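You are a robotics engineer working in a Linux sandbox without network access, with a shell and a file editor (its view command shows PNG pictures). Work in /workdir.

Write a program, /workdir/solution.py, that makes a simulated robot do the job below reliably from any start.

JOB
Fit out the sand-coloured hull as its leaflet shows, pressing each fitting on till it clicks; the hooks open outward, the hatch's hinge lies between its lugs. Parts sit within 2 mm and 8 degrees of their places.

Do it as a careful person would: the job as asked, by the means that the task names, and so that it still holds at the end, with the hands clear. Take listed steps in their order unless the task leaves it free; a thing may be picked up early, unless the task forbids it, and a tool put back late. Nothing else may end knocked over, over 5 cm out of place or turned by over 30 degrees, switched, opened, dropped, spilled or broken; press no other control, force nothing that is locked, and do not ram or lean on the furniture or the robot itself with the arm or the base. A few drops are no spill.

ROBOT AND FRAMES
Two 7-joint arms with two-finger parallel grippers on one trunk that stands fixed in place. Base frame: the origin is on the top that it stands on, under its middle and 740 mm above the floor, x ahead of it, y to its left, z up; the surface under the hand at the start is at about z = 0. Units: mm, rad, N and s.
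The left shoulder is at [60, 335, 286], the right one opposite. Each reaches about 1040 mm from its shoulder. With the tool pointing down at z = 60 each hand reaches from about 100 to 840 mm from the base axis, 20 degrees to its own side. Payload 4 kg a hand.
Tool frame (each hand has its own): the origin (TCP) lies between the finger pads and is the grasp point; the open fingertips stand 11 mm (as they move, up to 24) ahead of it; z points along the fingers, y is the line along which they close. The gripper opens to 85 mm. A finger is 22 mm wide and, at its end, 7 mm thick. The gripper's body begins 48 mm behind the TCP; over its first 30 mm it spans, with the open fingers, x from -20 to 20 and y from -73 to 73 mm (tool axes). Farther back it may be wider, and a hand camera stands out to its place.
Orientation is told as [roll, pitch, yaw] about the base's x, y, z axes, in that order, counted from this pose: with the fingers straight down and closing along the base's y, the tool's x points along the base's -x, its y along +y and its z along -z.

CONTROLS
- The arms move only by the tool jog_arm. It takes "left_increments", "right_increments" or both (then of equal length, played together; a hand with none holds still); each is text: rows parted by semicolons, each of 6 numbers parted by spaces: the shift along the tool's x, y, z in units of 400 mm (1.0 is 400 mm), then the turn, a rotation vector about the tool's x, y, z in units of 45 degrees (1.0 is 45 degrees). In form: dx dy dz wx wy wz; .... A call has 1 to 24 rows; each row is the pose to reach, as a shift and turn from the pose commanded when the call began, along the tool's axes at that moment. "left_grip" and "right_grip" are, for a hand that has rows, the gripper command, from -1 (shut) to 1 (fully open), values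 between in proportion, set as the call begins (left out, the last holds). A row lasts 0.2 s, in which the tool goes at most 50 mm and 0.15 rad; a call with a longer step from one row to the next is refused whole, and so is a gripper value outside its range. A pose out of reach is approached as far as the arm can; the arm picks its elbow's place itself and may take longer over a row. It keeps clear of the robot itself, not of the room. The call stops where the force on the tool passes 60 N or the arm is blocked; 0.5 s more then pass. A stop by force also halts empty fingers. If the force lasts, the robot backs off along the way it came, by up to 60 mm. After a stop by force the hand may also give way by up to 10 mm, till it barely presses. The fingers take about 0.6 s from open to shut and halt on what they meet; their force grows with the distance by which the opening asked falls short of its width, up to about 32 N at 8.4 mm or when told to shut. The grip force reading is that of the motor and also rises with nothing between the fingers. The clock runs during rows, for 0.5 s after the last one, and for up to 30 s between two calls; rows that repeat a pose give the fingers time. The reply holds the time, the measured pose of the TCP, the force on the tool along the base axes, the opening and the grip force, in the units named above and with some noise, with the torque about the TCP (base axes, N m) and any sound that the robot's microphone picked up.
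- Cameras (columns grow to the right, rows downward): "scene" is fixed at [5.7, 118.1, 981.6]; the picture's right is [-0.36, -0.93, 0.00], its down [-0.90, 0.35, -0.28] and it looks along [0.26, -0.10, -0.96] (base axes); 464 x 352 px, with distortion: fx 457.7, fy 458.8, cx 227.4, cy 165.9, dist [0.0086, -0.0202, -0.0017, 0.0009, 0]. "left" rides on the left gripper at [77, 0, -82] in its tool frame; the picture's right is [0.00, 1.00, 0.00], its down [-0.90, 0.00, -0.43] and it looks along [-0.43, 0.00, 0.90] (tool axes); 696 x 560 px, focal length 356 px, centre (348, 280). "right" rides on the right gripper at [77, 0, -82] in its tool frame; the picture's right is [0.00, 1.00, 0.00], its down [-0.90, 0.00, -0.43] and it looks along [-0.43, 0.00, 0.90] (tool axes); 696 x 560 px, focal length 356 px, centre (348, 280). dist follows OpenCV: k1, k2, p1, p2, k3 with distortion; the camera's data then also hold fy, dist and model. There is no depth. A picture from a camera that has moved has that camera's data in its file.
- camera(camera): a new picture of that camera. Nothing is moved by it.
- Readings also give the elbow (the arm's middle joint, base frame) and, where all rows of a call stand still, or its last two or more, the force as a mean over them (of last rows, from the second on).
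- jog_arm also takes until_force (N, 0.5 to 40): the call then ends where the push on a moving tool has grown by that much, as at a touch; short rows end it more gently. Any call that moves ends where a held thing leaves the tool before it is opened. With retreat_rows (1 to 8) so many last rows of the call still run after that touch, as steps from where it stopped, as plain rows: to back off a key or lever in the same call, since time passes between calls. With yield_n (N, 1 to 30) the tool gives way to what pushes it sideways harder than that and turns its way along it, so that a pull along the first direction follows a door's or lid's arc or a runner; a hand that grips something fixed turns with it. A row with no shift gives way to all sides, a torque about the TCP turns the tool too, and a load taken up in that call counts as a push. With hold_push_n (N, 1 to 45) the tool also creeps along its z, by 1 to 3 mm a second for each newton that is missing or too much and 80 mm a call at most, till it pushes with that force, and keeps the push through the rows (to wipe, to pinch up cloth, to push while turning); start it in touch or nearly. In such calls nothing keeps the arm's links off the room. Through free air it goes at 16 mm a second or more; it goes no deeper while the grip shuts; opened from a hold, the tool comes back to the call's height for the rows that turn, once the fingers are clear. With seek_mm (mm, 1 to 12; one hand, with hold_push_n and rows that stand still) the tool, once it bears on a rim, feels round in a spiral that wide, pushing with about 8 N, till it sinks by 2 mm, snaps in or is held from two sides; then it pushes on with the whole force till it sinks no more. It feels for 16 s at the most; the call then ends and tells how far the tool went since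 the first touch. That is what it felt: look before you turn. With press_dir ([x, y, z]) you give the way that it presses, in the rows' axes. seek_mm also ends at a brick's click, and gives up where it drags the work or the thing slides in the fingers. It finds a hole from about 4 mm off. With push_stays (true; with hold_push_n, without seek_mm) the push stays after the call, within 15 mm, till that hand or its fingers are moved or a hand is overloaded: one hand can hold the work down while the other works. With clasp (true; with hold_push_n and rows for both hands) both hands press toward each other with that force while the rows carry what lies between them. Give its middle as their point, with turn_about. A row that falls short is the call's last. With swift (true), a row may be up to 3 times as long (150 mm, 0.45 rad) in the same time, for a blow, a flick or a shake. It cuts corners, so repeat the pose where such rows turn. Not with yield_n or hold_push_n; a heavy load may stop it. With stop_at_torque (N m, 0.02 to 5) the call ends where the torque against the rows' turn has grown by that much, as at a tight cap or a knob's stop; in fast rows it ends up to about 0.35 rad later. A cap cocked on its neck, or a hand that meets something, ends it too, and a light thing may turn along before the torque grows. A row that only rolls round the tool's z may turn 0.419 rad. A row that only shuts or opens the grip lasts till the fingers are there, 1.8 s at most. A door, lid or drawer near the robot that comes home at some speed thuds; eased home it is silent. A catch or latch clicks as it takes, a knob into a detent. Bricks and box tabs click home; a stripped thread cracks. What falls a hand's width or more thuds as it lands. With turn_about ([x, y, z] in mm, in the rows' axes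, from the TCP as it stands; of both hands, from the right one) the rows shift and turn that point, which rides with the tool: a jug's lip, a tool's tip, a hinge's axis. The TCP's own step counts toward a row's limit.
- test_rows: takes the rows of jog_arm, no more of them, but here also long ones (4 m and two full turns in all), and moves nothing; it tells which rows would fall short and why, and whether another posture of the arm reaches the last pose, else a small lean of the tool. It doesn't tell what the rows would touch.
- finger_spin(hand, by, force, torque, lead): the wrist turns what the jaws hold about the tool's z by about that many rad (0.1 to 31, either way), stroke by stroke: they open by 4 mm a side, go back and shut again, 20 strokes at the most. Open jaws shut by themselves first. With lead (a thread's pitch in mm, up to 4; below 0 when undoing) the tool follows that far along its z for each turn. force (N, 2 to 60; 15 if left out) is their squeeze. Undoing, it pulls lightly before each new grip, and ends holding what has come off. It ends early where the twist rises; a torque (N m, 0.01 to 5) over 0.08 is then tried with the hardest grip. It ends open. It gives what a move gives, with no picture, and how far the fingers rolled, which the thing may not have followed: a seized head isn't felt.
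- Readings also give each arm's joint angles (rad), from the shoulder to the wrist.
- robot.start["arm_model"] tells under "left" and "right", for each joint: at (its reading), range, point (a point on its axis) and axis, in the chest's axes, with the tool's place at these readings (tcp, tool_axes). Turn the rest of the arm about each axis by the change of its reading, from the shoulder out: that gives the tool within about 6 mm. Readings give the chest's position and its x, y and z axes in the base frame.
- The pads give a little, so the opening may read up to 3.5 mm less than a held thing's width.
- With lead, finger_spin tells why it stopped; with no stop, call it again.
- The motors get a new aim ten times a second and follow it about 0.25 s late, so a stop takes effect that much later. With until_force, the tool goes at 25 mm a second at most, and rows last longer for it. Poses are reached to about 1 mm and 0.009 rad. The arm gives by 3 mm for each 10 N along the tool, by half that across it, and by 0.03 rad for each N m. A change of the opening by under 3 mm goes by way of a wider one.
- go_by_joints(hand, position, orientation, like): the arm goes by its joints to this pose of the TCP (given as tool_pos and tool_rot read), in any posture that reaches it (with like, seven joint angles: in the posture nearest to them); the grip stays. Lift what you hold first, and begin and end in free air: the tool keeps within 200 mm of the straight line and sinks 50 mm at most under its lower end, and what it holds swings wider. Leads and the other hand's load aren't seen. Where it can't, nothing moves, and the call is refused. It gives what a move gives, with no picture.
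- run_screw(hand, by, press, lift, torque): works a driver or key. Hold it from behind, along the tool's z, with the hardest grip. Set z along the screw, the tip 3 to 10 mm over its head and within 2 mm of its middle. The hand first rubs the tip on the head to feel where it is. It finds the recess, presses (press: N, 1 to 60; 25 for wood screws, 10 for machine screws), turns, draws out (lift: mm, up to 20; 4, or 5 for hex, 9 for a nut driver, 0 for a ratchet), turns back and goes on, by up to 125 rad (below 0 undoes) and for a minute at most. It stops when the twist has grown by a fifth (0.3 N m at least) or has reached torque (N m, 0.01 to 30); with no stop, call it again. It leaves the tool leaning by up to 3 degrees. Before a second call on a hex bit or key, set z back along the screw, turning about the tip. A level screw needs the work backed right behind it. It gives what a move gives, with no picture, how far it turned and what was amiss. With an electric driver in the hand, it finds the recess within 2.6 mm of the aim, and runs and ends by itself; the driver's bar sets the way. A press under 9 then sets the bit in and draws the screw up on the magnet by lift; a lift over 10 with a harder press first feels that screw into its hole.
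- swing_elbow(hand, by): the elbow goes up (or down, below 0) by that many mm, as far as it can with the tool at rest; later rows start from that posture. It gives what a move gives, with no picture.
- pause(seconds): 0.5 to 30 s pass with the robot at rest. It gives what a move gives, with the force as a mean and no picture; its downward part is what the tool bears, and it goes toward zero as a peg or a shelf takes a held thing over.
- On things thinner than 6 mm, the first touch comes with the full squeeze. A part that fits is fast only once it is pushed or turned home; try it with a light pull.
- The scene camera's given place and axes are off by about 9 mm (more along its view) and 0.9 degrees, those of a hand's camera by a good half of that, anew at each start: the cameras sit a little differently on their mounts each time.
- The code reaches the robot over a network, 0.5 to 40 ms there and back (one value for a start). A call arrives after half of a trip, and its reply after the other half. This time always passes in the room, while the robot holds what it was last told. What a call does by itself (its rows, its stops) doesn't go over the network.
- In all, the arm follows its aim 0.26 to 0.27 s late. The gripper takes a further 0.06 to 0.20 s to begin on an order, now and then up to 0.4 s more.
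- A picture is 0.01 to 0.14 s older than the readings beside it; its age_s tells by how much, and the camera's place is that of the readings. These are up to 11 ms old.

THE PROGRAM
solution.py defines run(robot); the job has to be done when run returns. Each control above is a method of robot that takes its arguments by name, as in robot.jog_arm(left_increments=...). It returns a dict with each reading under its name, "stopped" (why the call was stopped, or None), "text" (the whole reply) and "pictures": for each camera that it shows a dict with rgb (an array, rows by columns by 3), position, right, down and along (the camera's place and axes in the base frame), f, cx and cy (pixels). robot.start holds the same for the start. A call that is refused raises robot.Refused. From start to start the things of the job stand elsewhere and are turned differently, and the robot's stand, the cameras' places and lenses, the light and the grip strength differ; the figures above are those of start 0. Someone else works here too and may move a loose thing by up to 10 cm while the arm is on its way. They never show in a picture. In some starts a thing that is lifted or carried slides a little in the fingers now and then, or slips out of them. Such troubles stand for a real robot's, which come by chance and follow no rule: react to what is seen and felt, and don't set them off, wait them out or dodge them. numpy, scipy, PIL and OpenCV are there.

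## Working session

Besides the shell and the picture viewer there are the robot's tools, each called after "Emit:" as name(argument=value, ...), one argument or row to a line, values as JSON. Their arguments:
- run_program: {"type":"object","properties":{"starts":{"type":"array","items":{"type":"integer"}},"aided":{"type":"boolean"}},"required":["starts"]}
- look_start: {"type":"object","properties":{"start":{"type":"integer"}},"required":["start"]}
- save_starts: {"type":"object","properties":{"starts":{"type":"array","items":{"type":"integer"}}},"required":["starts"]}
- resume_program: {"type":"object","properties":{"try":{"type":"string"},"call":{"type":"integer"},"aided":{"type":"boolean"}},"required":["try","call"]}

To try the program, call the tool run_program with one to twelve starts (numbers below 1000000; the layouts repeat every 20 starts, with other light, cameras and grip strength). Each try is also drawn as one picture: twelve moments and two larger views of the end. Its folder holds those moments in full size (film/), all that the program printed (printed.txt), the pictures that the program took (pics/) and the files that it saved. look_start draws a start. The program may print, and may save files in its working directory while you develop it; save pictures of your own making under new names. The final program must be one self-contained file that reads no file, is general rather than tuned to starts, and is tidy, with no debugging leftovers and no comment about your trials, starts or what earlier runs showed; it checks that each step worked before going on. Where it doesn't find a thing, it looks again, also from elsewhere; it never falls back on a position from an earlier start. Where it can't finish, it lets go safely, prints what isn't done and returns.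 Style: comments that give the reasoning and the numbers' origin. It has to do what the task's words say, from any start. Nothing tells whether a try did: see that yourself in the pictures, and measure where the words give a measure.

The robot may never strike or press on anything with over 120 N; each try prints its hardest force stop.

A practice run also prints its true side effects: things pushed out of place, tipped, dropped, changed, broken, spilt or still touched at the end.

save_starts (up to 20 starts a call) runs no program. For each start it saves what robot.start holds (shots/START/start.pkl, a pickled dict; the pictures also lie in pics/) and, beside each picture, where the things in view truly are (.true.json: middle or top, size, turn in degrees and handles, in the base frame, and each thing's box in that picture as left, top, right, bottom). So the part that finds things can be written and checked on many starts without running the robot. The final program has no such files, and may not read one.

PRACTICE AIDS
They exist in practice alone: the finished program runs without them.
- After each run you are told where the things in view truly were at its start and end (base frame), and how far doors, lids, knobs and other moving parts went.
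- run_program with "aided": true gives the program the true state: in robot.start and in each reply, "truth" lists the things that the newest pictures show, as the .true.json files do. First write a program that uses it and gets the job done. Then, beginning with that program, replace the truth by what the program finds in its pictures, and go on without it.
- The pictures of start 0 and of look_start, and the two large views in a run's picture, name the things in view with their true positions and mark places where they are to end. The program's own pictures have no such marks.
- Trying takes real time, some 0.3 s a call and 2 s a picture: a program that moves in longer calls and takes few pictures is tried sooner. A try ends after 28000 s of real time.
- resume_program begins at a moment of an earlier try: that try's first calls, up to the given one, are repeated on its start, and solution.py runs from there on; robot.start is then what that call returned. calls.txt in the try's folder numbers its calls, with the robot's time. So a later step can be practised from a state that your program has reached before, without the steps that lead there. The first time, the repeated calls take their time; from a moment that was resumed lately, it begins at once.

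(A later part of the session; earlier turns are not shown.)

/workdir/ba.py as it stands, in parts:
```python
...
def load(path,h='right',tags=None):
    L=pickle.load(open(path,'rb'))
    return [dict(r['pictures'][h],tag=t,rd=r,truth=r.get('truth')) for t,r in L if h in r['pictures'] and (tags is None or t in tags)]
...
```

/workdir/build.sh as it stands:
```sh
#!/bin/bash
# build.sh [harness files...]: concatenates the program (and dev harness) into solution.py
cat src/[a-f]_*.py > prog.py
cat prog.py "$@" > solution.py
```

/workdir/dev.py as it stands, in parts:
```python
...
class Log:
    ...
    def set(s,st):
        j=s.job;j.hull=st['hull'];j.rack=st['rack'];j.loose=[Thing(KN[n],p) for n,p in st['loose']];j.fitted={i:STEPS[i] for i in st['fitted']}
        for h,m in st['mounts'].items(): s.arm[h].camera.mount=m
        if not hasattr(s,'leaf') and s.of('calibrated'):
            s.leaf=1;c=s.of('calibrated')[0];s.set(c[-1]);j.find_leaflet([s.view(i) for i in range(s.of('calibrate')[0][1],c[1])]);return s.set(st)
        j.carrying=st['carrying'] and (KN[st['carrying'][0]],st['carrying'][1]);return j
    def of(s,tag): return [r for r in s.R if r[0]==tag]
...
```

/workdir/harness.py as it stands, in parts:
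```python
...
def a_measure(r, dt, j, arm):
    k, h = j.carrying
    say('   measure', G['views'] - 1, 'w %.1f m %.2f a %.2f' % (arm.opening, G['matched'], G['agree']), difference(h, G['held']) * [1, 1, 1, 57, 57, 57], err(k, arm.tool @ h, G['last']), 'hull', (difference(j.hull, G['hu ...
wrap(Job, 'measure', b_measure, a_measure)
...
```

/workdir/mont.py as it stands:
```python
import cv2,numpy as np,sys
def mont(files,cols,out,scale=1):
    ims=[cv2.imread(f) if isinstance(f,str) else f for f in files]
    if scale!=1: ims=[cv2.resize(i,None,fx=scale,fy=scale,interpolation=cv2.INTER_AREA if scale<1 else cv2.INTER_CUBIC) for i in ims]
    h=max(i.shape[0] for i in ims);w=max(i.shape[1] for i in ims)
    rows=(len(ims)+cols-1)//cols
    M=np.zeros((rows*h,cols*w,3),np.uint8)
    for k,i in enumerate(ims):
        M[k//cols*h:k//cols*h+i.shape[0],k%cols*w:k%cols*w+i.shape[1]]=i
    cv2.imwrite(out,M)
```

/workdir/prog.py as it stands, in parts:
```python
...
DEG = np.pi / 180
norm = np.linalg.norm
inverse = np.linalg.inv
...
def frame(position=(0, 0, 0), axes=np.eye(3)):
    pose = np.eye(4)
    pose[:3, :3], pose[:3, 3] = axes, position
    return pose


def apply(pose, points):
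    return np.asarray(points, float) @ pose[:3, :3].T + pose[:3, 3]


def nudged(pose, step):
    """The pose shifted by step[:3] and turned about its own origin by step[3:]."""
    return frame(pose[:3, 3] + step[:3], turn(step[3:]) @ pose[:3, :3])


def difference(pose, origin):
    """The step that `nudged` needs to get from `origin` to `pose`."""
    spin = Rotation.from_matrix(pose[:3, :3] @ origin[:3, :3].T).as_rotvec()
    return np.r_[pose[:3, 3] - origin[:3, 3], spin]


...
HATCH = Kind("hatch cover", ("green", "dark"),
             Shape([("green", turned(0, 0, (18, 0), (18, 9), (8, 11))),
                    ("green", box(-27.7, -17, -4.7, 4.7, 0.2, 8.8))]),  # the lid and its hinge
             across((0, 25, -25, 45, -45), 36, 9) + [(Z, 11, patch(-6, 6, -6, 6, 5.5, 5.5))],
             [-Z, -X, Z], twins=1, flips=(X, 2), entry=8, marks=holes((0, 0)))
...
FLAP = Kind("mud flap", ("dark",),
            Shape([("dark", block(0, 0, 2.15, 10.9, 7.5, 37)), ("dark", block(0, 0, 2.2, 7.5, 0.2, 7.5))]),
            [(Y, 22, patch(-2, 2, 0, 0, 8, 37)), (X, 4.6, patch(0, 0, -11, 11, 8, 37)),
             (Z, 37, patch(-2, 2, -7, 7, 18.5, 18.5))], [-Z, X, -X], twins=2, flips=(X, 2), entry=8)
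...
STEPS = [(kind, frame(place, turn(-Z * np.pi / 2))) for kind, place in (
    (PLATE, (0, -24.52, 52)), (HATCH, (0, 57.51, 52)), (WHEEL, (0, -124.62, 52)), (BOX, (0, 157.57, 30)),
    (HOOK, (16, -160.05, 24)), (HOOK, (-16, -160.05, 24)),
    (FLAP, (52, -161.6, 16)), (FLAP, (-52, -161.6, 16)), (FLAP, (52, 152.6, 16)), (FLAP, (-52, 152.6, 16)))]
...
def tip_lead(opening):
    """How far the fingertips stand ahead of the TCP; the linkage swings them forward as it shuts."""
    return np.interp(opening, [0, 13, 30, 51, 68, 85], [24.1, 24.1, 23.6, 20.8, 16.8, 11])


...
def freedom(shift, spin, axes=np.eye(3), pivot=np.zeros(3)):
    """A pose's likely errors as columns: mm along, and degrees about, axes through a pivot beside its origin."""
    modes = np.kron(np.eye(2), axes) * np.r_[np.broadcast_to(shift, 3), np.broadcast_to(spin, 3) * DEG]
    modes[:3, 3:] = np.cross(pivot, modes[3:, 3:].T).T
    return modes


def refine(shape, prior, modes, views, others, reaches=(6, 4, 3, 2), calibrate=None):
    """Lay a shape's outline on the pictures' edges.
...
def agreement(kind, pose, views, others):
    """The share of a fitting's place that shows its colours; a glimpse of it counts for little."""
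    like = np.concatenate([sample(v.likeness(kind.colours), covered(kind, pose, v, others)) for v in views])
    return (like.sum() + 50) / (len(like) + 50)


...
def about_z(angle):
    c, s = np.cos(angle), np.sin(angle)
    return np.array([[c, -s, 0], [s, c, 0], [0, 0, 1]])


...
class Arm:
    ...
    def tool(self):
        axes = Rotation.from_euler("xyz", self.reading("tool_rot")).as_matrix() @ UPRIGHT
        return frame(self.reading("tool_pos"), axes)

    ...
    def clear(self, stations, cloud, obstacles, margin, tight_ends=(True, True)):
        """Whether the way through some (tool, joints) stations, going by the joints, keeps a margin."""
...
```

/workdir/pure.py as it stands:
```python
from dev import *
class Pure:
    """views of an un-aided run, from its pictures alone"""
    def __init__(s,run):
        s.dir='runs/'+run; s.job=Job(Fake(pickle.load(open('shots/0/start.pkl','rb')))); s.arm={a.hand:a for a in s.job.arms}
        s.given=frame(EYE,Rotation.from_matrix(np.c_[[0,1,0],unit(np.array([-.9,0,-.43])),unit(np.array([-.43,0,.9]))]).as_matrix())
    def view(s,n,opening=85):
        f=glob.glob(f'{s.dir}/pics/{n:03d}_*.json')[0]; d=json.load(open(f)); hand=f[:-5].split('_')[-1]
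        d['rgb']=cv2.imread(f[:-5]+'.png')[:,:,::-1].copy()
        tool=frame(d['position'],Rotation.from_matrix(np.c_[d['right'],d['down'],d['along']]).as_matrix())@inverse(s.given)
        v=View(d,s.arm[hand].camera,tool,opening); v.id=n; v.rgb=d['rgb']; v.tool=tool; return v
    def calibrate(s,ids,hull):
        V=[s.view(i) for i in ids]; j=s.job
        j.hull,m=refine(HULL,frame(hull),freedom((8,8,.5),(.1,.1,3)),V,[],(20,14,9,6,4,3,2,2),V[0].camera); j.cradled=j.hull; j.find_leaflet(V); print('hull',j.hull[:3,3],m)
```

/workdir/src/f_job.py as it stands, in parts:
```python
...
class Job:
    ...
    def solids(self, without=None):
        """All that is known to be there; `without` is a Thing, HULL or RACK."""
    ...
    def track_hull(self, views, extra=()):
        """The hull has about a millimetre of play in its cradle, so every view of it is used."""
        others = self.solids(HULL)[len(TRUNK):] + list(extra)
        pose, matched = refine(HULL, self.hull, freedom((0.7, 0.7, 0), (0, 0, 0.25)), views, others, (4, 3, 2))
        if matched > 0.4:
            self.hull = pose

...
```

Emit:
run_program(
  starts=[2001,2034,2043,2065,2087,2110],
  aided=false,
)

```text
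start 2001: the program ran to its end; ended at 912 s after 518 calls; force stops 0; side effects: none; picture: runs/035_start2001/film.png
truly, at the start (base frame, mm): large mud flap middle [297.0, 349.0, 27.0], turned -91.0 degrees; large mud flap middle [296.0, 313.0, 27.0], turned -91.0 degrees; large mud flap middle [295.0, 277.0, 27.0], turned -91.0 degrees; large mud flap middle [295.0, 241.0, 27.0], turned -91.0 degrees; large tow hook middle [294.0, 202.0, 26.0], turned -91.0 degrees; large tow hook middle [302.0, 99.0, 19.0], turned 76.0 degrees; large spare wheel middle [233.0, 100.0, 7.0], turned -26.0 degrees; large armour plate middle [242.0, -69.0, 5.0], turned 102.0 degrees; large hatch cover middle [210.0, 219.0, 6.0], turned 172.0 degrees; large stowage box middle [272.0, 19.0, 11.0], turned 97.0 degrees; large sand-coloured hull middle [415.0, 115.0, 36.0], turned -90.0 degrees; fittings rack middle [295.0, 259.0, 8.0], turned -91.0 degrees; leaflet middle [608.0, 89.0, 133.0], turned -92.0 degrees; road wheel middle [409.0, -218.0, 10.0], turned -90.0 degrees; road wheel middle [337.0, -218.0, 10.0], turned -90.0 degrees; toothed drive wheel middle [481.0, -218.0, 10.0], turned -90.0 degrees
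truly, at the end (base frame, mm): large mud flap middle [364.0, 267.0, 35.0], turned -91.0 degrees; large mud flap middle [468.0, 266.0, 35.0], turned 88.0 degrees; large mud flap middle [363.0, -47.0, 35.0], turned -92.0 degrees; large mud flap middle [467.0, -48.0, 35.0], turned -91.0 degrees; large tow hook middle [399.0, -49.0, 43.0], turned -90.0 degrees; large tow hook middle [431.0, -49.0, 43.0], turned -90.0 degrees; large spare wheel middle [415.0, -10.0, 59.0], turned 8.0 degrees; large armour plate middle [415.0, 90.0, 57.0], turned 90.0 degrees; large hatch cover middle [416.0, 177.0, 58.0], turned -90.0 degrees; large stowage box middle [416.0, 272.0, 41.0], turned 90.0 degrees
Note: armour plate: it is no longer where it was
Note: heard: pop
All ten fittings have clicked on and sit in their places.

start 2034: the program ran to its end; ended at 1041 s after 537 calls; force stops 0; side effects: none; picture: runs/035_start2034/film.png
truly, at the start (base frame, mm): large mud flap middle [292.0, 277.0, 27.0], turned -103.0 degrees; large mud flap middle [284.0, 242.0, 27.0], turned -103.0 degrees; large mud flap middle [276.0, 207.0, 27.0], turned -103.0 degrees; large mud flap middle [267.0, 172.0, 27.0], turned -103.0 degrees; large tow hook middle [258.0, 133.0, 26.0], turned -103.0 degrees; large tow hook middle [250.0, 98.0, 26.0], turned -103.0 degrees; large spare wheel middle [212.0, -70.0, 7.0], turned 33.0 degrees; large armour plate middle [115.0, 30.0, 5.0], turned -6.0 degrees; large hatch cover middle [129.0, 169.0, 6.0], turned 125.0 degrees; large stowage box middle [213.0, -179.0, 11.0], turned 24.0 degrees; large sand-coloured hull middle [415.0, 65.0, 36.0], turned -90.0 degrees; leaflet middle [613.0, 92.0, 133.0], turned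 -91.0 degrees; fittings rack middle [271.0, 189.0, 8.0], turned -103.0 degrees; road wheel middle [337.0, -268.0, 10.0], turned -90.0 degrees; road wheel middle [409.0, -268.0, 10.0], turned -90.0 degrees; road wheel middle [265.0, -268.0, 10.0], turned -90.0 degrees
truly, at the end (base frame, mm): large mud flap middle [364.0, 216.0, 35.0], turned -90.0 degrees; large mud flap middle [468.0, 216.0, 35.0], turned 90.0 degrees; large mud flap middle [364.0, -98.0, 35.0], turned -90.0 degrees; large mud flap middle [468.0, -98.0, 35.0], turned -92.0 degrees; large tow hook middle [400.0, -99.0, 43.0], turned -90.0 degrees; large tow hook middle [432.0, -99.0, 43.0], turned -90.0 degrees; large spare wheel middle [416.0, -61.0, 59.0], turned 62.0 degrees; large armour plate middle [416.0, 39.0, 57.0], turned 90.0 degrees; large hatch cover middle [416.0, 126.0, 58.0], turned -90.0 degrees; large stowage box middle [416.0, 221.0, 41.0], turned 89.0 degrees
Note: hatch cover: it is no longer where it was
Note: heard: pop
Note: heard: pop
All ten fittings have clicked on and sit in their places.

start 2043: the program ran to its end; ended at 877 s after 491 calls; force stops 0; side effects: none; picture: runs/035_start2043/film.png
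truly, at the start (base frame, mm): large mud flap middle [272.0, 302.0, 27.0], turned -92.0 degrees; large mud flap middle [271.0, 266.0, 27.0], turned -92.0 degrees; large mud flap middle [270.0, 230.0, 27.0], turned -92.0 degrees; large mud flap middle [269.0, 194.0, 27.0], turned -92.0 degrees; large tow hook middle [285.0, 143.0, 24.0], turned 144.0 degrees; large tow hook middle [218.0, 16.0, 19.0], turned 51.0 degrees; large spare wheel middle [295.0, 50.0, 7.0], turned -10.0 degrees; large armour plate middle [177.0, -172.0, 5.0], turned 57.0 degrees; large hatch cover middle [390.0, -196.0, 6.0], turned 86.0 degrees; large stowage box middle [142.0, 112.0, 11.0], turned -92.0 degrees; large sand-coloured hull middle [415.0, 65.0, 36.0], turned -90.0 degrees; leaflet middle [635.0, -2.0, 133.0], turned -88.0 degrees; fittings rack middle [269.0, 212.0, 8.0], turned -92.0 degrees; road wheel middle [409.0, -268.0, 10.0], turned -90.0 degrees; road wheel middle [337.0, -268.0, 10.0], turned -90.0 degrees; toothed drive wheel middle [481.0, -268.0, 10.0], turned -90.0 degrees
truly, at the end (base frame, mm): large mud flap middle [363.0, 218.0, 35.0], turned -91.0 degrees; large mud flap middle [467.0, 218.0, 35.0], turned -90.0 degrees; large mud flap middle [363.0, -96.0, 35.0], turned -91.0 degrees; large mud flap middle [467.0, -96.0, 35.0], turned -90.0 degrees; large tow hook middle [399.0, -98.0, 43.0], turned -90.0 degrees; large tow hook middle [431.0, -98.0, 43.0], turned -90.0 degrees; large spare wheel middle [415.0, -59.0, 59.0], turned -85.0 degrees; large armour plate middle [415.0, 41.0, 57.0], turned 90.0 degrees; large hatch cover middle [415.0, 128.0, 58.0], turned -90.0 degrees; large stowage box middle [415.0, 223.0, 41.0], turned -90.0 degrees
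All ten fittings have clicked on and sit in their places.

start 2065: the program ran to its end; ended at 989 s after 542 calls; force stops 0; side effects: none; picture: runs/035_start2065/film.png
truly, at the start (base frame, mm): large mud flap middle [255.0, 323.0, 27.0], turned -86.0 degrees; large mud flap middle [257.0, 287.0, 27.0], turned -86.0 degrees; large mud flap middle [260.0, 251.0, 27.0], turned -86.0 degrees; large mud flap middle [263.0, 215.0, 27.0], turned -86.0 degrees; large tow hook middle [278.0, 78.0, 19.0], turned 88.0 degrees; large tow hook middle [302.0, 140.0, 13.0], turned 6.0 degrees; large spare wheel middle [160.0, 227.0, 7.0], turned -22.0 degrees; large armour plate middle [172.0, -50.0, 5.0], turned 25.0 degrees; large hatch cover middle [289.0, -109.0, 6.0], turned -123.0 degrees; large stowage box middle [251.0, -40.0, 11.0], turned -92.0 degrees; large sand-coloured hull middle [415.0, 65.0, 36.0], turned -90.0 degrees; fittings rack middle [261.0, 233.0, 8.0], turned -86.0 degrees; leaflet middle [618.0, 69.0, 133.0], turned -95.0 degrees
truly, at the end (base frame, mm): large mud flap middle [364.0, 216.0, 35.0], turned -91.0 degrees; large mud flap middle [468.0, 216.0, 35.0], turned -90.0 degrees; large mud flap middle [363.0, -98.0, 35.0], turned -90.0 degrees; large mud flap middle [467.0, -98.0, 35.0], turned -90.0 degrees; large tow hook middle [431.0, -99.0, 43.0], turned -90.0 degrees; large tow hook middle [399.0, -99.0, 43.0], turned -90.0 degrees; large spare wheel middle [415.0, -61.0, 59.0], turned -80.0 degrees; large armour plate middle [415.0, 39.0, 57.0], turned 90.0 degrees; large hatch cover middle [416.0, 126.0, 58.0], turned -91.0 degrees; large stowage box middle [416.0, 221.0, 41.0], turned -90.0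 degrees
All ten fittings have clicked on and sit in their places.

start 2087: the program ran to its end; ended at 857 s after 493 calls; force stops 0; side effects: none; picture: runs/035_start2087/film.png
truly, at the start (base frame, mm): large mud flap middle [254.0, 307.0, 27.0], turned -94.0 degrees; large mud flap middle [251.0, 271.0, 27.0], turned -94.0 degrees; large mud flap middle [248.0, 235.0, 27.0], turned -94.0 degrees; large mud flap middle [246.0, 199.0, 27.0], turned -94.0 degrees; large tow hook middle [242.0, 160.0, 26.0], turned -94.0 degrees; large tow hook middle [240.0, 124.0, 26.0], turned -94.0 degrees; large spare wheel middle [317.0, 178.0, 7.0], turned 73.0 degrees; large armour plate middle [164.0, -179.0, 5.0], turned -48.0 degrees; large hatch cover middle [205.0, 18.0, 6.0], turned 22.0 degrees; large stowage box middle [363.0, -176.0, 11.0], turned 72.0 degrees; large sand-coloured hull middle [415.0, 65.0, 36.0], turned -90.0 degrees; leaflet middle [621.0, 132.0, 133.0], turned -87.0 degrees; fittings rack middle [247.0, 217.0, 8.0], turned -94.0 degrees
truly, at the end (base frame, mm): large mud flap middle [364.0, 217.0, 35.0], turned -90.0 degrees; large mud flap middle [468.0, 217.0, 35.0], turned -90.0 degrees; large mud flap middle [363.0, -97.0, 35.0], turned 89.0 degrees; large mud flap middle [467.0, -97.0, 35.0], turned 90.0 degrees; large tow hook middle [399.0, -98.0, 43.0], turned -90.0 degrees; large tow hook middle [431.0, -98.0, 43.0], turned -90.0 degrees; large spare wheel middle [415.0, -60.0, 59.0], turned 75.0 degrees; large armour plate middle [416.0, 40.0, 57.0], turned -90.0 degrees; large hatch cover middle [416.0, 127.0, 58.0], turned -90.0 degrees; large stowage box middle [416.0, 222.0, 41.0], turned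 89.0 degrees
All ten fittings have clicked on and sit in their places.

start 2110: the program ran to its end; ended at 1969 s after 936 calls; force stops 0; side effects: none; picture: runs/035_start2110/film.png
truly, at the start (base frame, mm): large mud flap middle [260.0, 514.0, 27.0], turned -86.0 degrees; large mud flap middle [263.0, 478.0, 27.0], turned -86.0 degrees; large mud flap middle [266.0, 442.0, 27.0], turned -86.0 degrees; large mud flap middle [268.0, 406.0, 27.0], turned -86.0 degrees; large tow hook middle [271.0, 367.0, 26.0], turned -86.0 degrees; large tow hook middle [298.0, 215.0, 19.0], turned -162.0 degrees; large spare wheel middle [242.0, 576.0, 7.0], turned 29.0 degrees; large armour plate middle [51.0, 128.0, 5.0], turned -156.0 degrees; large hatch cover middle [242.0, 204.0, 6.0], turned 155.0 degrees; large stowage box middle [149.0, 175.0, 11.0], turned 173.0 degrees; road wheel middle [337.0, -68.0, 10.0], turned -90.0 degrees; road wheel middle [409.0, -68.0, 10.0], turned -90.0 degrees; road wheel middle [265.0, -68.0, 10.0], turned -90.0 degrees; toothed drive wheel middle [481.0, -68.0, 10.0], turned -90.0 degrees; fittings rack middle [267.0, 424.0, 8.0], turned -86.0 degrees; large sand-coloured hull middle [415.0, 265.0, 36.0], turned -90.0 degrees
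truly, at the end (base frame, mm): large mud flap middle [467.0, 417.0, 35.0], turned -90.0 degrees; large mud flap middle [363.0, 418.0, 35.0], turned 90.0 degrees; large mud flap middle [363.0, 104.0, 35.0], turned -90.0 degrees; large mud flap middle [467.0, 103.0, 35.0], turned -90.0 degrees; large tow hook middle [399.0, 102.0, 43.0], turned -90.0 degrees; large tow hook middle [431.0, 102.0, 43.0], turned -90.0 degrees; large spare wheel middle [415.0, 140.0, 59.0], turned -22.0 degrees; large armour plate middle [415.0, 240.0, 57.0], turned 90.0 degrees; large hatch cover middle [415.0, 327.0, 58.0], turned -91.0 degrees; large stowage box middle [415.0, 422.0, 41.0], turned 90.0 degrees
Note: hatch cover: it slipped out of the fingers
Note: tow hook: it slipped out of the fingers
Note: mud flap: the left arm was stopped on its way
Note: heard: pop
Note: heard: thud
Note: mud flap: it slipped out of the fingers
Note: mud flap: it slipped out of the fingers
Note: mud flap: it slipped out of the fingers
Note: mud flap: it slipped out of the fingers
All ten fittings have clicked on and sit in their places.
```

```bash
cd /workdir; md5sum solution.py prog.py; R=runs/035_start2110; wc -l $R/calls.txt; awk '{print $4}' $R/calls.txt | sort | uniq -c; awk 'NF>4' $R/calls.txt | cut -c1-170 | tail -40; ls $R; ls $R/pics/*.png | sed 's#.*/##; s/_left.png/l/; s/_right.png/r/' | tail -120 | tr '\n' ' '
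```

```text
bf3f7e41c0543fa369120ce8a1831ca1  solution.py
bf3f7e41c0543fa369120ce8a1831ca1  prog.py
936 runs/035_start2110/calls.txt
    183 camera
    439 go_by_joints
    131 jog_arm
    183 pause
calls.txt
film
film.png
pics
printed.txt
solution.py
354l 362l 365l 368l 373l 376l 380l 383l 387l 390l 394l 401l 409l 420l 424l 428l 431l 436l 442l 452l 462l 466l 469l 472l 478l 485l 499l 507l 512l 516l 519l 524l 530l 540l 551l 555l 558l 561l 566l 572l 581l 597r 600r 603r 607r 610r 613r 618l 625l 639l 643l 646l 649l 653l 662l 665l 669l 672l 676l 682l 690l 698l 704l 707l 710l 717r 723r 730r 736r 742r 745r 748r 753r 756r 759r 764r 768r 775r 781r 789r 793r 796r 802r 808r 818r 821r 826r 830r 840r 846r 849r 852r 862r 867r 873r 884r 887r 890r 893r 896r 899r 902r 905r 909r 916r 922r 930r 939r 942r 945r 951l 957l 967l 974l 978l 981l 984l 987l 990l 993l 
```

View /workdir/runs/035_start2110/film.png

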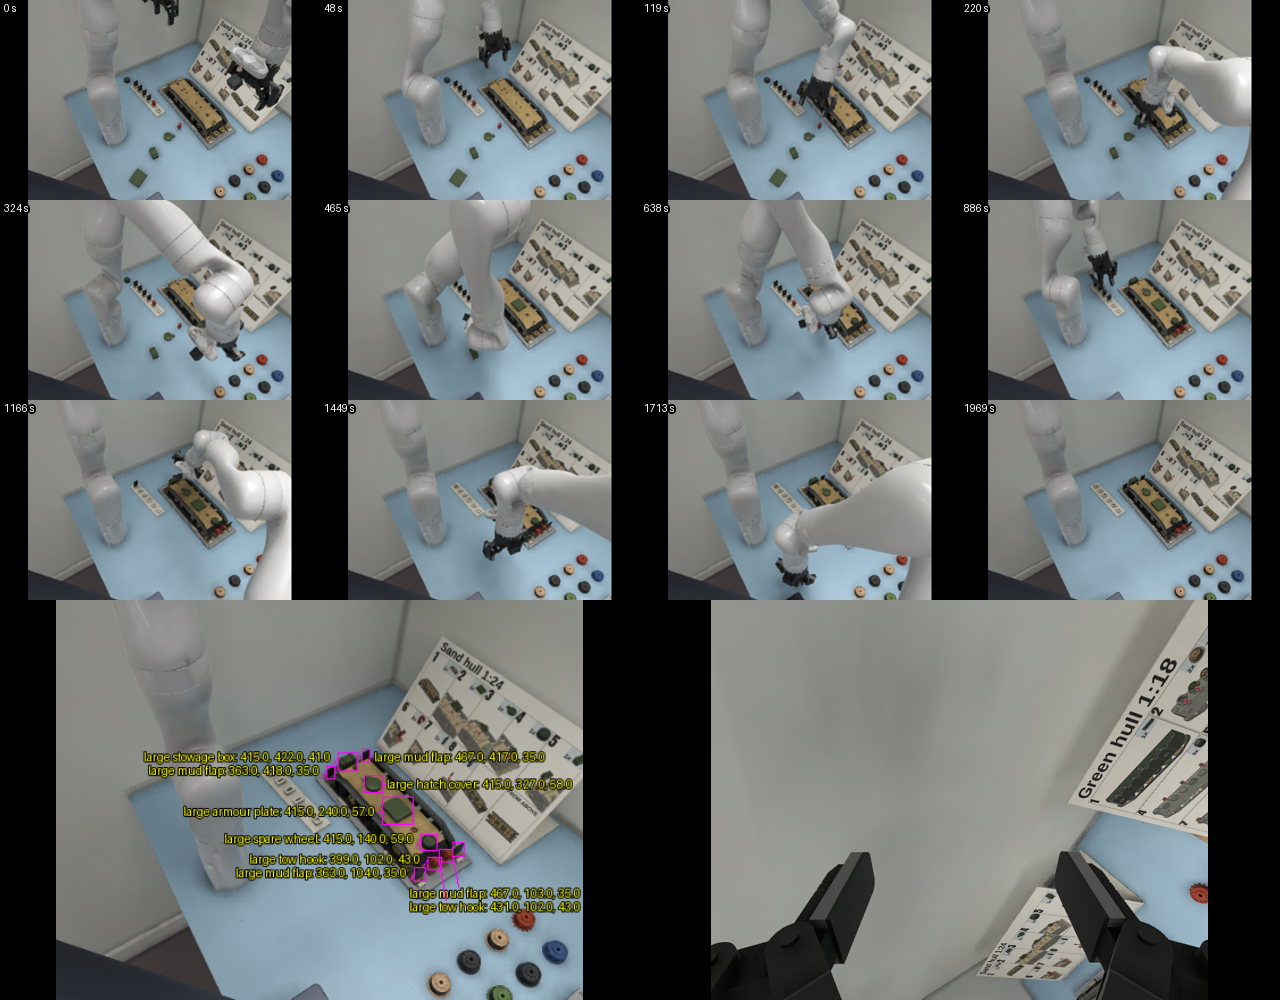

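```bash
cd /workdir; python - <<'E'
import cv2,glob,json,numpy as np
F=[f for f in sorted(glob.glob('runs/035_start2110/pics/*.png')) if 560<=int(f.split('/')[-1][:3])<=967]
T=[]
for f in F:
    im=cv2.resize(cv2.imread(f)[130:430,198:498],(130,130),interpolation=cv2.INTER_AREA); n=f.split('/')[-1]
    cv2.putText(im,n[:3]+n[4],(2,12),0,.4,(0,255,255),1); T.append(im)
    d=json.load(open(f[:-4]+'.json')); print(n[:3]+n[4],*np.int32(d['position']),end=' | ')
T+=[T[0]*0]*(-len(T)%10)
cv2.imwrite('v/m3.png',np.vstack([np.hstack(T[i:i+10]) for i in range(0,len(T),10)]))
E
```

```text
561l 272 374 175 | 566l 256 561 160 | 572l 256 561 147 | 581l 468 496 156 | 597r 365 344 207 | 600r 415 270 181 | 603r 564 335 206 | 607r 367 333 167 | 610r 392 414 217 | 613r 485 304 168 | 618l 479 562 129 | 625l 478 556 118 | 639l 489 291 206 | 643l 349 457 205 | 646l 564 496 205 | 649l 322 228 212 | 653l 89 187 211 | 662l 242 5 212 | 665l 237 413 174 | 669l 315 425 174 | 672l 353 559 174 | 676l 254 595 158 | 682l 254 596 146 | 690l 468 496 154 | 698l 467 494 168 | 704l 250 233 150 | 707l 141 176 169 | 710l 150 53 150 | 717r 160 73 137 | 723r 160 73 125 | 730r 459 336 206 | 736r 244 373 206 | 742r 340 293 207 | 745r 236 226 238 | 748r 92 91 212 | 753r 327 49 212 | 756r 162 39 150 | 759r 110 176 150 | 764r 247 227 150 | 768r 148 76 137 | 775r 147 75 125 | 781r 251 147 116 | 789r 227 176 150 | 793r 108 93 150 | 796r 193 -26 150 | 802r 224 101 162 | 808r 215 84 156 | 818r 444 320 206 | 821r 253 353 206 | 826r 329 294 206 | 830r 149 -6 212 | 840r -4 175 212 | 846r 229 217 211 | 849r 203 102 150 | 852r 81 183 150 | 862r 1 107 150 | 867r 161 119 136 | 873r 161 119 125 | 884r 283 395 230 | 887r 253 306 182 | 890r 459 335 206 | 893r 147 199 212 | 896r 135 -62 212 | 899r 315 30 212 | 902r 268 136 150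 | 905r 260 -8 150 | 909r 115 0 150 | 916r 249 64 156 | 922r 225 66 155 | 930r 225 207 68 | 939r 153 147 165 | 942r 153 1 166 | 945r 298 2 165 | 951l 225 159 149 | 957l 225 159 136 | 967l 364 497 153 | 
```

View /workdir/v/m3.png

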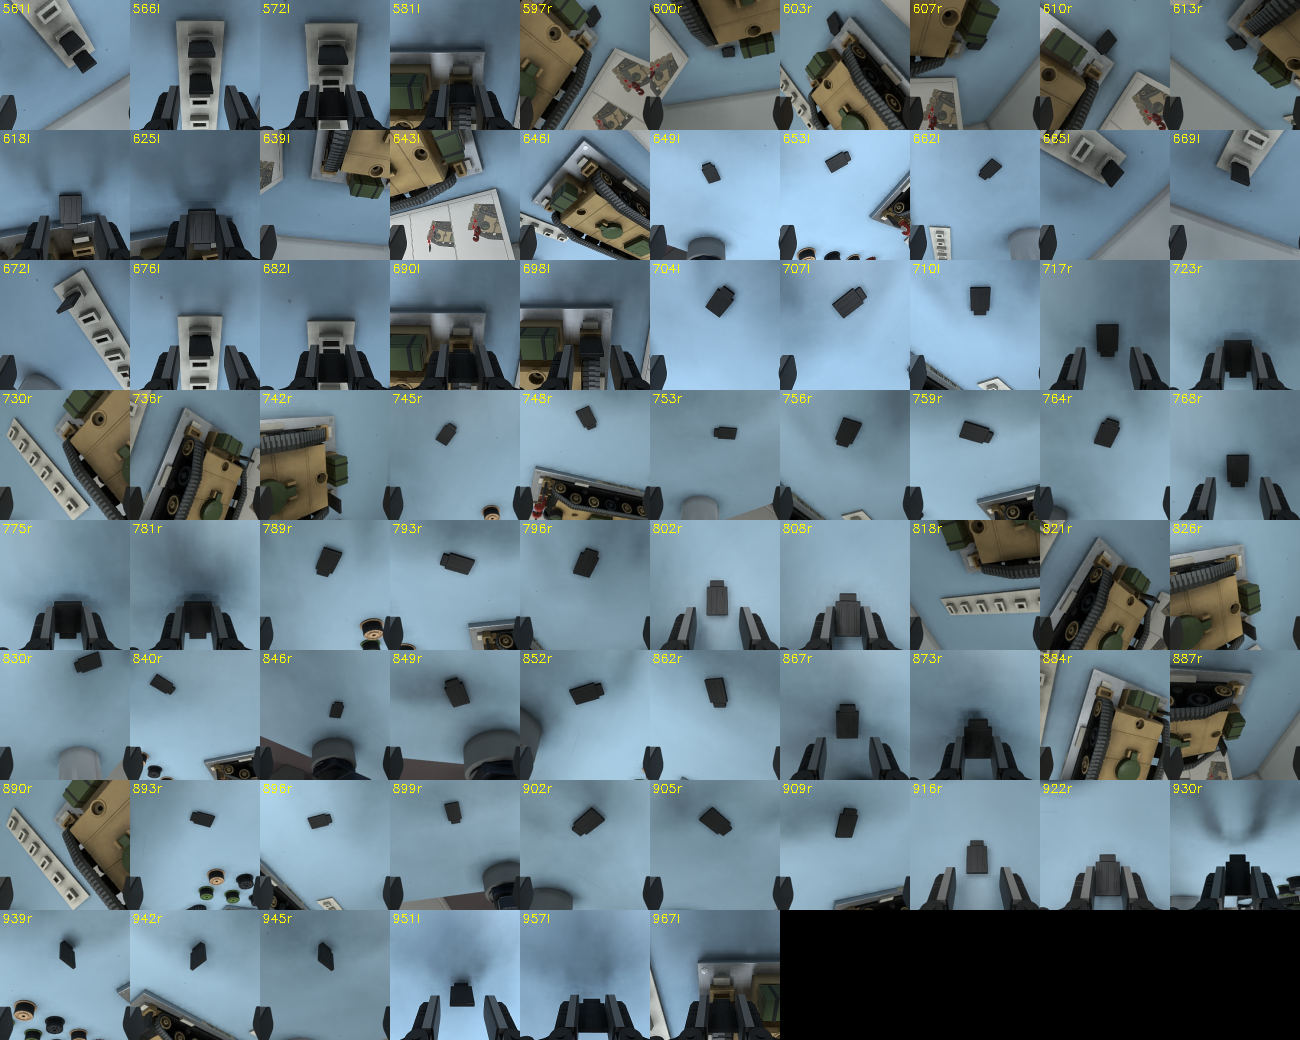

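```bash
cd /workdir; cp solution.py sol_v2.py; python - <<'E'
import glob
P=sorted(glob.glob('runs/035_start2110/pics/*.png')); P=[p.split('/')[-1] for p in P if not p.split('/')[-1].startswith('000')]
C=[l.split() for l in open('runs/035_start2110/calls.txt')]
k=0;out=[]
for c in C:
    if c[3]=='camera': c.append(P[k]); k+=1
i=[n for n,c in enumerate(C) if c[-1].startswith('581')][0]
for c in C[i-4:i+20]: print(*c)
E
./build.sh harness.py
```

```text
530 1046.2 s go_by_joints
531 1047.2 s go_by_joints
532 1048.1 s go_by_joints
533 1049.1 s pause
534 1049.2 s camera 581_left.png
535 1051.4 s go_by_joints
536 1052.2 s go_by_joints
537 1052.9 s go_by_joints
538 1054.1 s jog_arm
539 1067.0 s jog_arm
540 1067.9 s jog_arm
541 1068.9 s go_by_joints
542 1070.3 s jog_arm
543 1103.3 s jog_arm
544 1113.5 s jog_arm
545 1123.9 s jog_arm
546 1126.6 s go_by_joints
547 1131.8 s go_by_joints
548 1132.8 s pause
549 1132.8 s camera 597_right.png
550 1145.8 s go_by_joints
551 1146.8 s pause
552 1146.9 s camera 600_right.png
553 1155.8 s go_by_joints
```

Emit:
run_program(
  starts=[2110],
  aided=true,
)

```text
start 2110: the program ran to its end; ended at 1029 s after 542 calls; force stops 0; side effects: none; picture: runs/036_start2110/film.png
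truly, at the start (base frame, mm): large mud flap middle [260.0, 514.0, 27.0], turned -86.0 degrees; large mud flap middle [263.0, 478.0, 27.0], turned -86.0 degrees; large mud flap middle [266.0, 442.0, 27.0], turned -86.0 degrees; large mud flap middle [268.0, 406.0, 27.0], turned -86.0 degrees; large tow hook middle [271.0, 367.0, 26.0], turned -86.0 degrees; large tow hook middle [298.0, 215.0, 19.0], turned -162.0 degrees; large spare wheel middle [242.0, 576.0, 7.0], turned 29.0 degrees; large armour plate middle [51.0, 128.0, 5.0], turned -156.0 degrees; large hatch cover middle [242.0, 204.0, 6.0], turned 155.0 degrees; large stowage box middle [149.0, 175.0, 11.0], turned 173.0 degrees; road wheel middle [337.0, -68.0, 10.0], turned -90.0 degrees; road wheel middle [409.0, -68.0, 10.0], turned -90.0 degrees; road wheel middle [265.0, -68.0, 10.0], turned -90.0 degrees; toothed drive wheel middle [481.0, -68.0, 10.0], turned -90.0 degrees; fittings rack middle [267.0, 424.0, 8.0], turned -86.0 degrees; large sand-coloured hull middle [415.0, 265.0, 36.0], turned -90.0 degrees
truly, at the end (base frame, mm): large mud flap middle [364.0, 417.0, 35.0], turned -90.0 degrees; large mud flap middle [468.0, 417.0, 35.0], turned -90.0 degrees; large mud flap middle [364.0, 103.0, 35.0], turned -90.0 degrees; large mud flap middle [468.0, 103.0, 35.0], turned -91.0 degrees; large tow hook middle [400.0, 102.0, 43.0], turned -90.0 degrees; large tow hook middle [432.0, 102.0, 43.0], turned -90.0 degrees; large spare wheel middle [416.0, 140.0, 59.0], turned -1.0 degrees; large armour plate middle [416.0, 240.0, 57.0], turned 90.0 degrees; large hatch cover middle [416.0, 327.0, 58.0], turned -90.0 degrees; large stowage box middle [416.0, 422.0, 41.0], turned 90.0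 degrees
Note: armour plate: it slipped out of the fingers
All ten fittings have clicked on and sit in their places.
```

```bash
cd /workdir; R=runs/036_start2110; awk '/attempt mud flap/{n++} n==3' $R/trace.txt | cut -c1-200 | head -14; N=$(awk '/attempt mud flap/{n++} n==3 && /push 6/{print substr($1,2,length($1)-2); exit}' $R/trace.txt); awk -v a=$((N-3)) -v b=$N '/^#[0-9]+ /{k=substr($1,2)+0} k>=a && k<=b' $R/replies.txt | grep "^#\|left_tool_pos\|left_ft\|left_joint\|left_elbow\|stopped" | cut -c1-260
python - <<'E'
import cv2,numpy as np
a=[cv2.resize(cv2.imread(f'runs/035_start2110/pics/{n}_left.png')[210:430,238:458],(440,440),interpolation=cv2.INTER_CUBIC) for n in (572,581,690)]
cv2.imwrite('v/m3.png',(255*(np.hstack(a)/255.)**.6).astype(np.uint8))
E
cat runs/035_start2110/pics/581_left.json | tr -d ' \n'; echo; cat runs/035_start2110/pics/690_left.json | tr -d ' \n'
```

```text
[446] == attempt mud flap [ 52.  152.6  16. ] setbacks 0 t 852.8
[456] study [89, 90, 91] 1.2s hull [415.89 264.6    0.04] 0.13 rack [267.3 424.2] n 2
[456]     + mud flap [263.2 478.   27.1] err [ 0.2 -0.   0.1] yaw 94/-86 tilt 1/0
[456] plan 0.8s left seat w 22.0 tip [ 6.   0.  16.5] tilt 1/0 cam [-0.  1. -0.] spare 14 8 cost 0.00 0.10 q3 0.0 0.0
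[461]    pickview 92 m 0.90 a 0.99
[468]    measure 93 w 22.2 m 0.86 a 1.00 [-0.44  0.12 -0.24 -0.23 -0.79  0.09] err [-0.2 -0.6  0.9] yaw 95/-86 tilt 2/0 hull [0. 0.]
[476]    measure 94 w 22.2 m 0.78 a 1.00 [-0.11 -0.03 -0.02  0.08 -0.18 -0.12] err [-0.4 -0.8  0.5] yaw 90/-90 tilt 0/2 hull [ 0.36 -0.61]
[480]    >> jog_arm heard: snap
[480]    push 6 {} foot [ 51.96 151.94  16.92] F [-1.5 -0.1  5.8]
[486]    sits True [95] m 0.82 a 1.00 mud flap [0.4  0.02 1.14] err [-0.5 -0.4 -0.7] yaw -89/-90 tilt 1/0
[486]    -> True
#477 go_by_joints {'hand': 'left', 'position': [467.5091930179592, 422.82514135258674, 65.39953491435618], 'like': [-0.223, 0.586, -0.007, 1.925, 0.031, 0.632, -1.382], 'orientation': [-0.003370600495426812, 0.015200043015754172, -1.5662491289114064]}
left_tool_pos: [467.1, 422.3, 65.3]
left_ft_force: [-0.3, -0.6, -0.9]
left_joint angles: [-0.22, 0.602, -0.005, 1.932, 0.031, 0.609, -1.384]
left_elbow: [293.2, 389.3, 632.2]
#478 go_by_joints {'hand': 'left', 'position': [467.5091930179592, 422.82514135258674, 65.39953491435618], 'like': [-0.223, 0.586, -0.007, 1.925, 0.031, 0.632, -1.382], 'orientation': [-0.003370600495426812, 0.015200043015754172, -1.5662491289114064]}
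left_tool_pos: [467.4, 422.4, 65.6]
left_ft_force: [0.3, -0.3, 1.0]
left_joint angles: [-0.202, 0.6, 0.021, 1.932, 0.005, 0.609, -1.36]
left_elbow: [291.6, 382.9, 631.5]
#479 go_by_joints {'hand': 'left', 'position': [467.5091930179592, 422.82514135258674, 65.39953491435618], 'like': [-0.223, 0.586, -0.007, 1.925, 0.031, 0.632, -1.382], 'orientation': [-0.003370600495426812, 0.015200043015754172, -1.5662491289114064]}
left_tool_pos: [467.4, 422.4, 65.7]
left_ft_force: [-0.2, -0.7, 1.2]
left_joint angles: [-0.202, 0.6, 0.021, 1.932, 0.005, 0.609, -1.361]
left_elbow: [291.6, 382.9, 631.5]
#480 jog_arm {'left_increments': '0.00000 0.00000 0.00000 0 0 0;0.00000 0.00000 0.00000 0 0 0;0.00000 0.00000 0.00000 0 0 0;0.00000 0.00000 0.00000 0 0 0;0.00000 0.00000 0.00000 0 0 0;0.00000 0.00000 0.00000 0 0 0;0.00000 0.00000 0.00000 0 0 0;0.00000 0.00000 
left_tool_pos: [467.5, 422.3, 56.8]
left_ft_force: [-1.5, -0.1, 5.8]
left_joint angles: [-0.204, 0.62, 0.019, 1.937, 0.002, 0.585, -1.358]
left_elbow: [295.4, 383.9, 627.5]
{"position":[468.5,496.5,156.2],"right":[1.0,-0.0004,-0.0017],"down":[0.0003,-0.9147,0.4041],"along":[-0.0017,-0.4041,-0.9147],"f":356.0,"cx":348.0,"cy":280.0,"age_s":0.099}
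{"position":[468.8,496.6,154.0],"right":[0.9999,0.0061,-0.009],"down":[0.0092,-0.9154,0.4025],"along":[-0.0057,-0.4026,-0.9154],"f":356.0,"cx":348.0,"cy":280.0,"age_s":0.108}
```

View /workdir/v/m3.png

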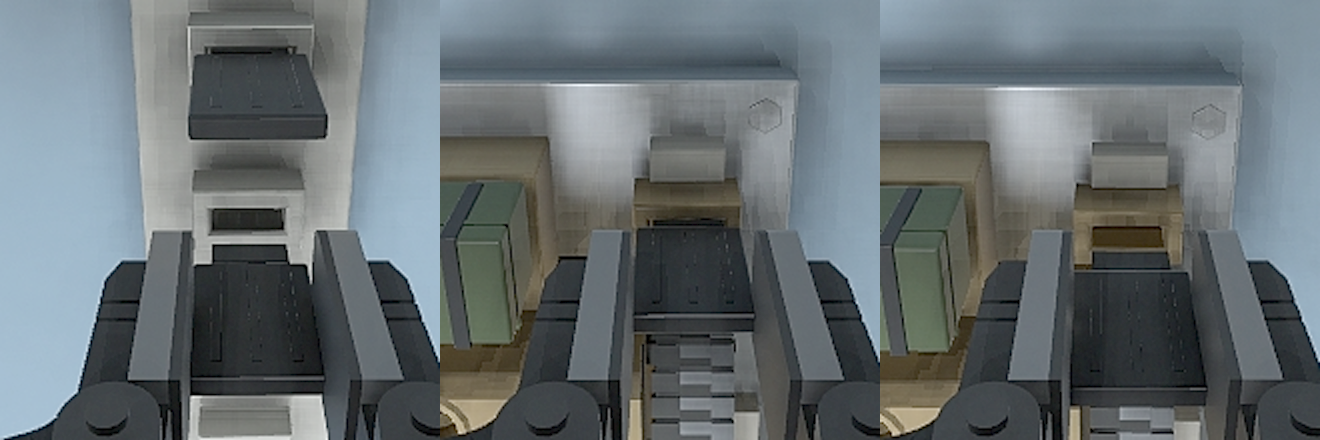

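```bash
cd /workdir; cat > m4.py <<'E'
from pure import *
import os
P=Pure('035_start2110'); j=P.job
N=[int(os.path.basename(f)[:3]) for f in sorted(glob.glob(P.dir+'/pics/*_left.json'))][1:7]
P.calibrate(N,(415,269,0)); j.fitted={i:STEPS[i] for i in range(8)}
V=[P.view(n) for n in (639,643,646)]; j.track_hull(V)
v0=P.view(572,22.2); v=P.view(581,22.2)
def modes_(tool,pose):
    axes=tool[:3,:3]; pads=apply(tool,Z*(tip_lead(22)-6))-pose[:3,3]
    sag=np.r_[3*np.cross(axes[:,1],np.cross(Z,axes[:,1])),0,0,0]
    return np.c_[freedom((.7,.2,.7),(.5,4,.5),axes,pads),sag],sag
t=v0.tool; pose=frame(apply(t,Z*tip_lead(22))-16.5*Z-6*t[:3,0]*-1,about_z(94*DEG))
best=max((refine(FLAP.shape,frame(t[:3,0]*d)@pose,freedom(2,2),[v0],[],(9,6,4,3,2)) for d in (0,-6,-12)),key=lambda r:r[1]); print('572',best[1])
held=inverse(t)@best[0]; print(held[:3,3])
pose=v.tool@held; modes,sag=modes_(v.tool,pose); others=j.solids()
def rep(tag,r): print(tag,'m %.2f a %.2f'%(r[1],agreement(FLAP,r[0],[v],others)),difference(r[0],pose)*[1,1,1,57,57,57],'foot',apply(inverse(j.hull),r[0][:3,3]))
rep('near',refine(FLAP.shape,pose,modes,[v],others,(9,6,4,3,2)))
rep('far',refine(FLAP.shape,pose,3*modes,[v],others,(24,16,10,6,4,3,2)))
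for k in (2,4,6): rep('slid %d'%(3*k),refine(FLAP.shape,nudged(pose,-k*sag),modes,[v],others,(9,6,4,3,2)))
E
python m4.py
```

```text
hull [416.21 264.48  -0.05] 0.9328413284132842
572 0.8666666666666667
[-7.26  0.13 40.34]
near m 0.28 a 0.92 [-0.04  7.25  2.16 17.26 -0.04 -0.18] foot [ 52.32 159.04  33.56]
far m 0.47 a 0.91 [ 1.22 10.79  2.38 26.6  -3.08 -1.05] foot [ 53.58 162.58  33.79]
slid 6 m 0.55 a 0.99 [-0.02  1.15 -8.13  3.57 -0.05 -0.04] foot [ 52.32 152.94  23.27]
slid 12 m 0.81 a 1.00 [ -0.04  -0.63 -14.96  -1.34  -0.11  -0.12] foot [ 52.29 151.16  16.44]
slid 18 m 0.68 a 1.00 [ -0.02  -0.82 -15.46  -1.15  -0.14  -0.17] foot [ 52.31 150.97  15.94]
```

```bash
cd /workdir; cat > m5.py <<'E'
from dev import *
import os
TM={'hatch cover':[-5,0,5.5]}
n=0
for d in sys.argv[1:]:
    run=os.path.basename(d)
    try: L=Log(run)
    except Exception as e: continue
    for r in L.of('measure'):
        if r[1] not in L.V: continue
        j=L.set(r[-1]); v=L.view(r[1]); kind,held=j.carrying; tool=v.tool
        T=[t for t in v.truth or [] if kind.name in t['name']]
        if not T: continue
        pose,axes=tool@held,tool[:3,:3]; pads=apply(tool,Z*(tip_lead(v.opening)-6))-pose[:3,3]
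        sag=np.r_[3*np.cross(axes[:,1],np.cross(Z,axes[:,1])),0,0,0]; spin=np.r_[0,0,0,pose[:3,2]*2*DEG*(kind is HATCH)]
        modes=np.c_[freedom((.7,.2,.7),(.5,4,.5),axes,pads),sag,spin]; o=j.solids()
        def e(p):
            c=apply(p,TM.get(kind.name,kind.shape.middle)); return min(norm(c-t['centre']) for t in T)
        near=refine(kind.shape,pose,modes,[v],o,(9,6,4,3,2)); n+=1; L.cache.clear()
        if near[1]>=.72: continue
        far=refine(kind.shape,pose,3*modes,[v],o,(24,16,10,6,4,3,2))
        S=[refine(kind.shape,nudged(pose,-k*sag),modes,[v],o,(9,6,4,3,2)) for k in (2,4,6)]; s=max(S,key=lambda x:x[1])
        if max(s[1],far[1])>near[1]+.1: print(run,r[1],kind.name.split()[-1],'near %.2f e%.1f  far %.2f e%.1f  slid %.2f e%.1f'%(near[1],e(near[0]),far[1],e(far[0]),s[1],e(s[0])),flush=True)
print('n',n)
E
(timeout 550 python m5.py runs/024* runs/026* runs/036* > s_a.txt 2>&1 &); timeout 550 python m5.py runs/025* runs/027* runs/028* runs/029* runs/030* > s_b.txt 2>&1; sleep 15; cat s_a.txt s_b.txt | tail -50
```

```text
024_start14 53 plate near 0.47 e0.9  far 0.95 e5.3  slid 0.42 e1.3
024_start14 60 plate near 0.27 e12.7  far 0.39 e6.1  slid 0.27 e12.5
024_start14 61 plate near 0.26 e12.4  far 0.93 e0.3  slid 0.27 e12.1
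024_start14 152 hook near 0.60 e0.6  far 0.73 e2.3  slid 0.60 e0.8
024_start17 37 plate near 0.67 e3.6  far 0.78 e6.7  slid 0.66 e1.4
024_start17 491 box near 0.39 e1.2  far 0.54 e3.1  slid 0.40 e4.7
024_start17 613 flap near 0.64 e2.2  far 0.77 e2.5  slid 0.23 e13.1
024_start6 165 hook near 0.69 e1.1  far 0.85 e0.4  slid 0.08 e8.6
024_start7 96 wheel near 0.70 e0.8  far 0.86 e2.5  slid 0.58 e1.2
024_start7 132 box near 0.50 e0.9  far 0.60 e1.2  slid 0.53 e2.9
024_start7 138 hook near 0.48 e1.4  far 0.62 e9.8  slid 0.42 e8.2
024_start8 144 hook near 0.54 e1.9  far 0.75 e1.7  slid 0.54 e3.2
024_start8 254 flap near 0.51 e2.8  far 0.71 e2.6  slid 0.51 e3.5
024_start8 301 flap near 0.49 e1.4  far 0.65 e2.8  slid 0.51 e1.6
024_start9 235 flap near 0.47 e1.5  far 0.67 e5.4  slid 0.41 e2.9
024_start9 237 flap near 0.62 e5.3  far 0.81 e1.5  slid 0.30 e6.1
n 335
025_start101 48 hook near 0.51 e1.8  far 0.63 e1.5  slid 0.64 e1.3
025_start118 83 hook near 0.56 e0.8  far 0.69 e0.7  slid 0.04 e6.5
028_start105 85 flap near 0.71 e0.9  far 0.83 e0.9  slid 0.51 e5.4
028_start130 55 hook near 0.62 e1.0  far 0.77 e3.3  slid 0.55 e12.5
030_start301 81 flap near 0.58 e1.6  far 0.86 e1.7  slid 0.65 e5.7
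030_start305 96 hook near 0.27 e1.9  far 0.78 e1.1  slid 0.27 e2.1
030_start311 92 hook near 0.64 e1.6  far 0.74 e3.3  slid 0.67 e3.9
030_start319 87 flap near 0.64 e1.2  far 0.88 e11.9  slid 0.74 e9.1
n 587
```

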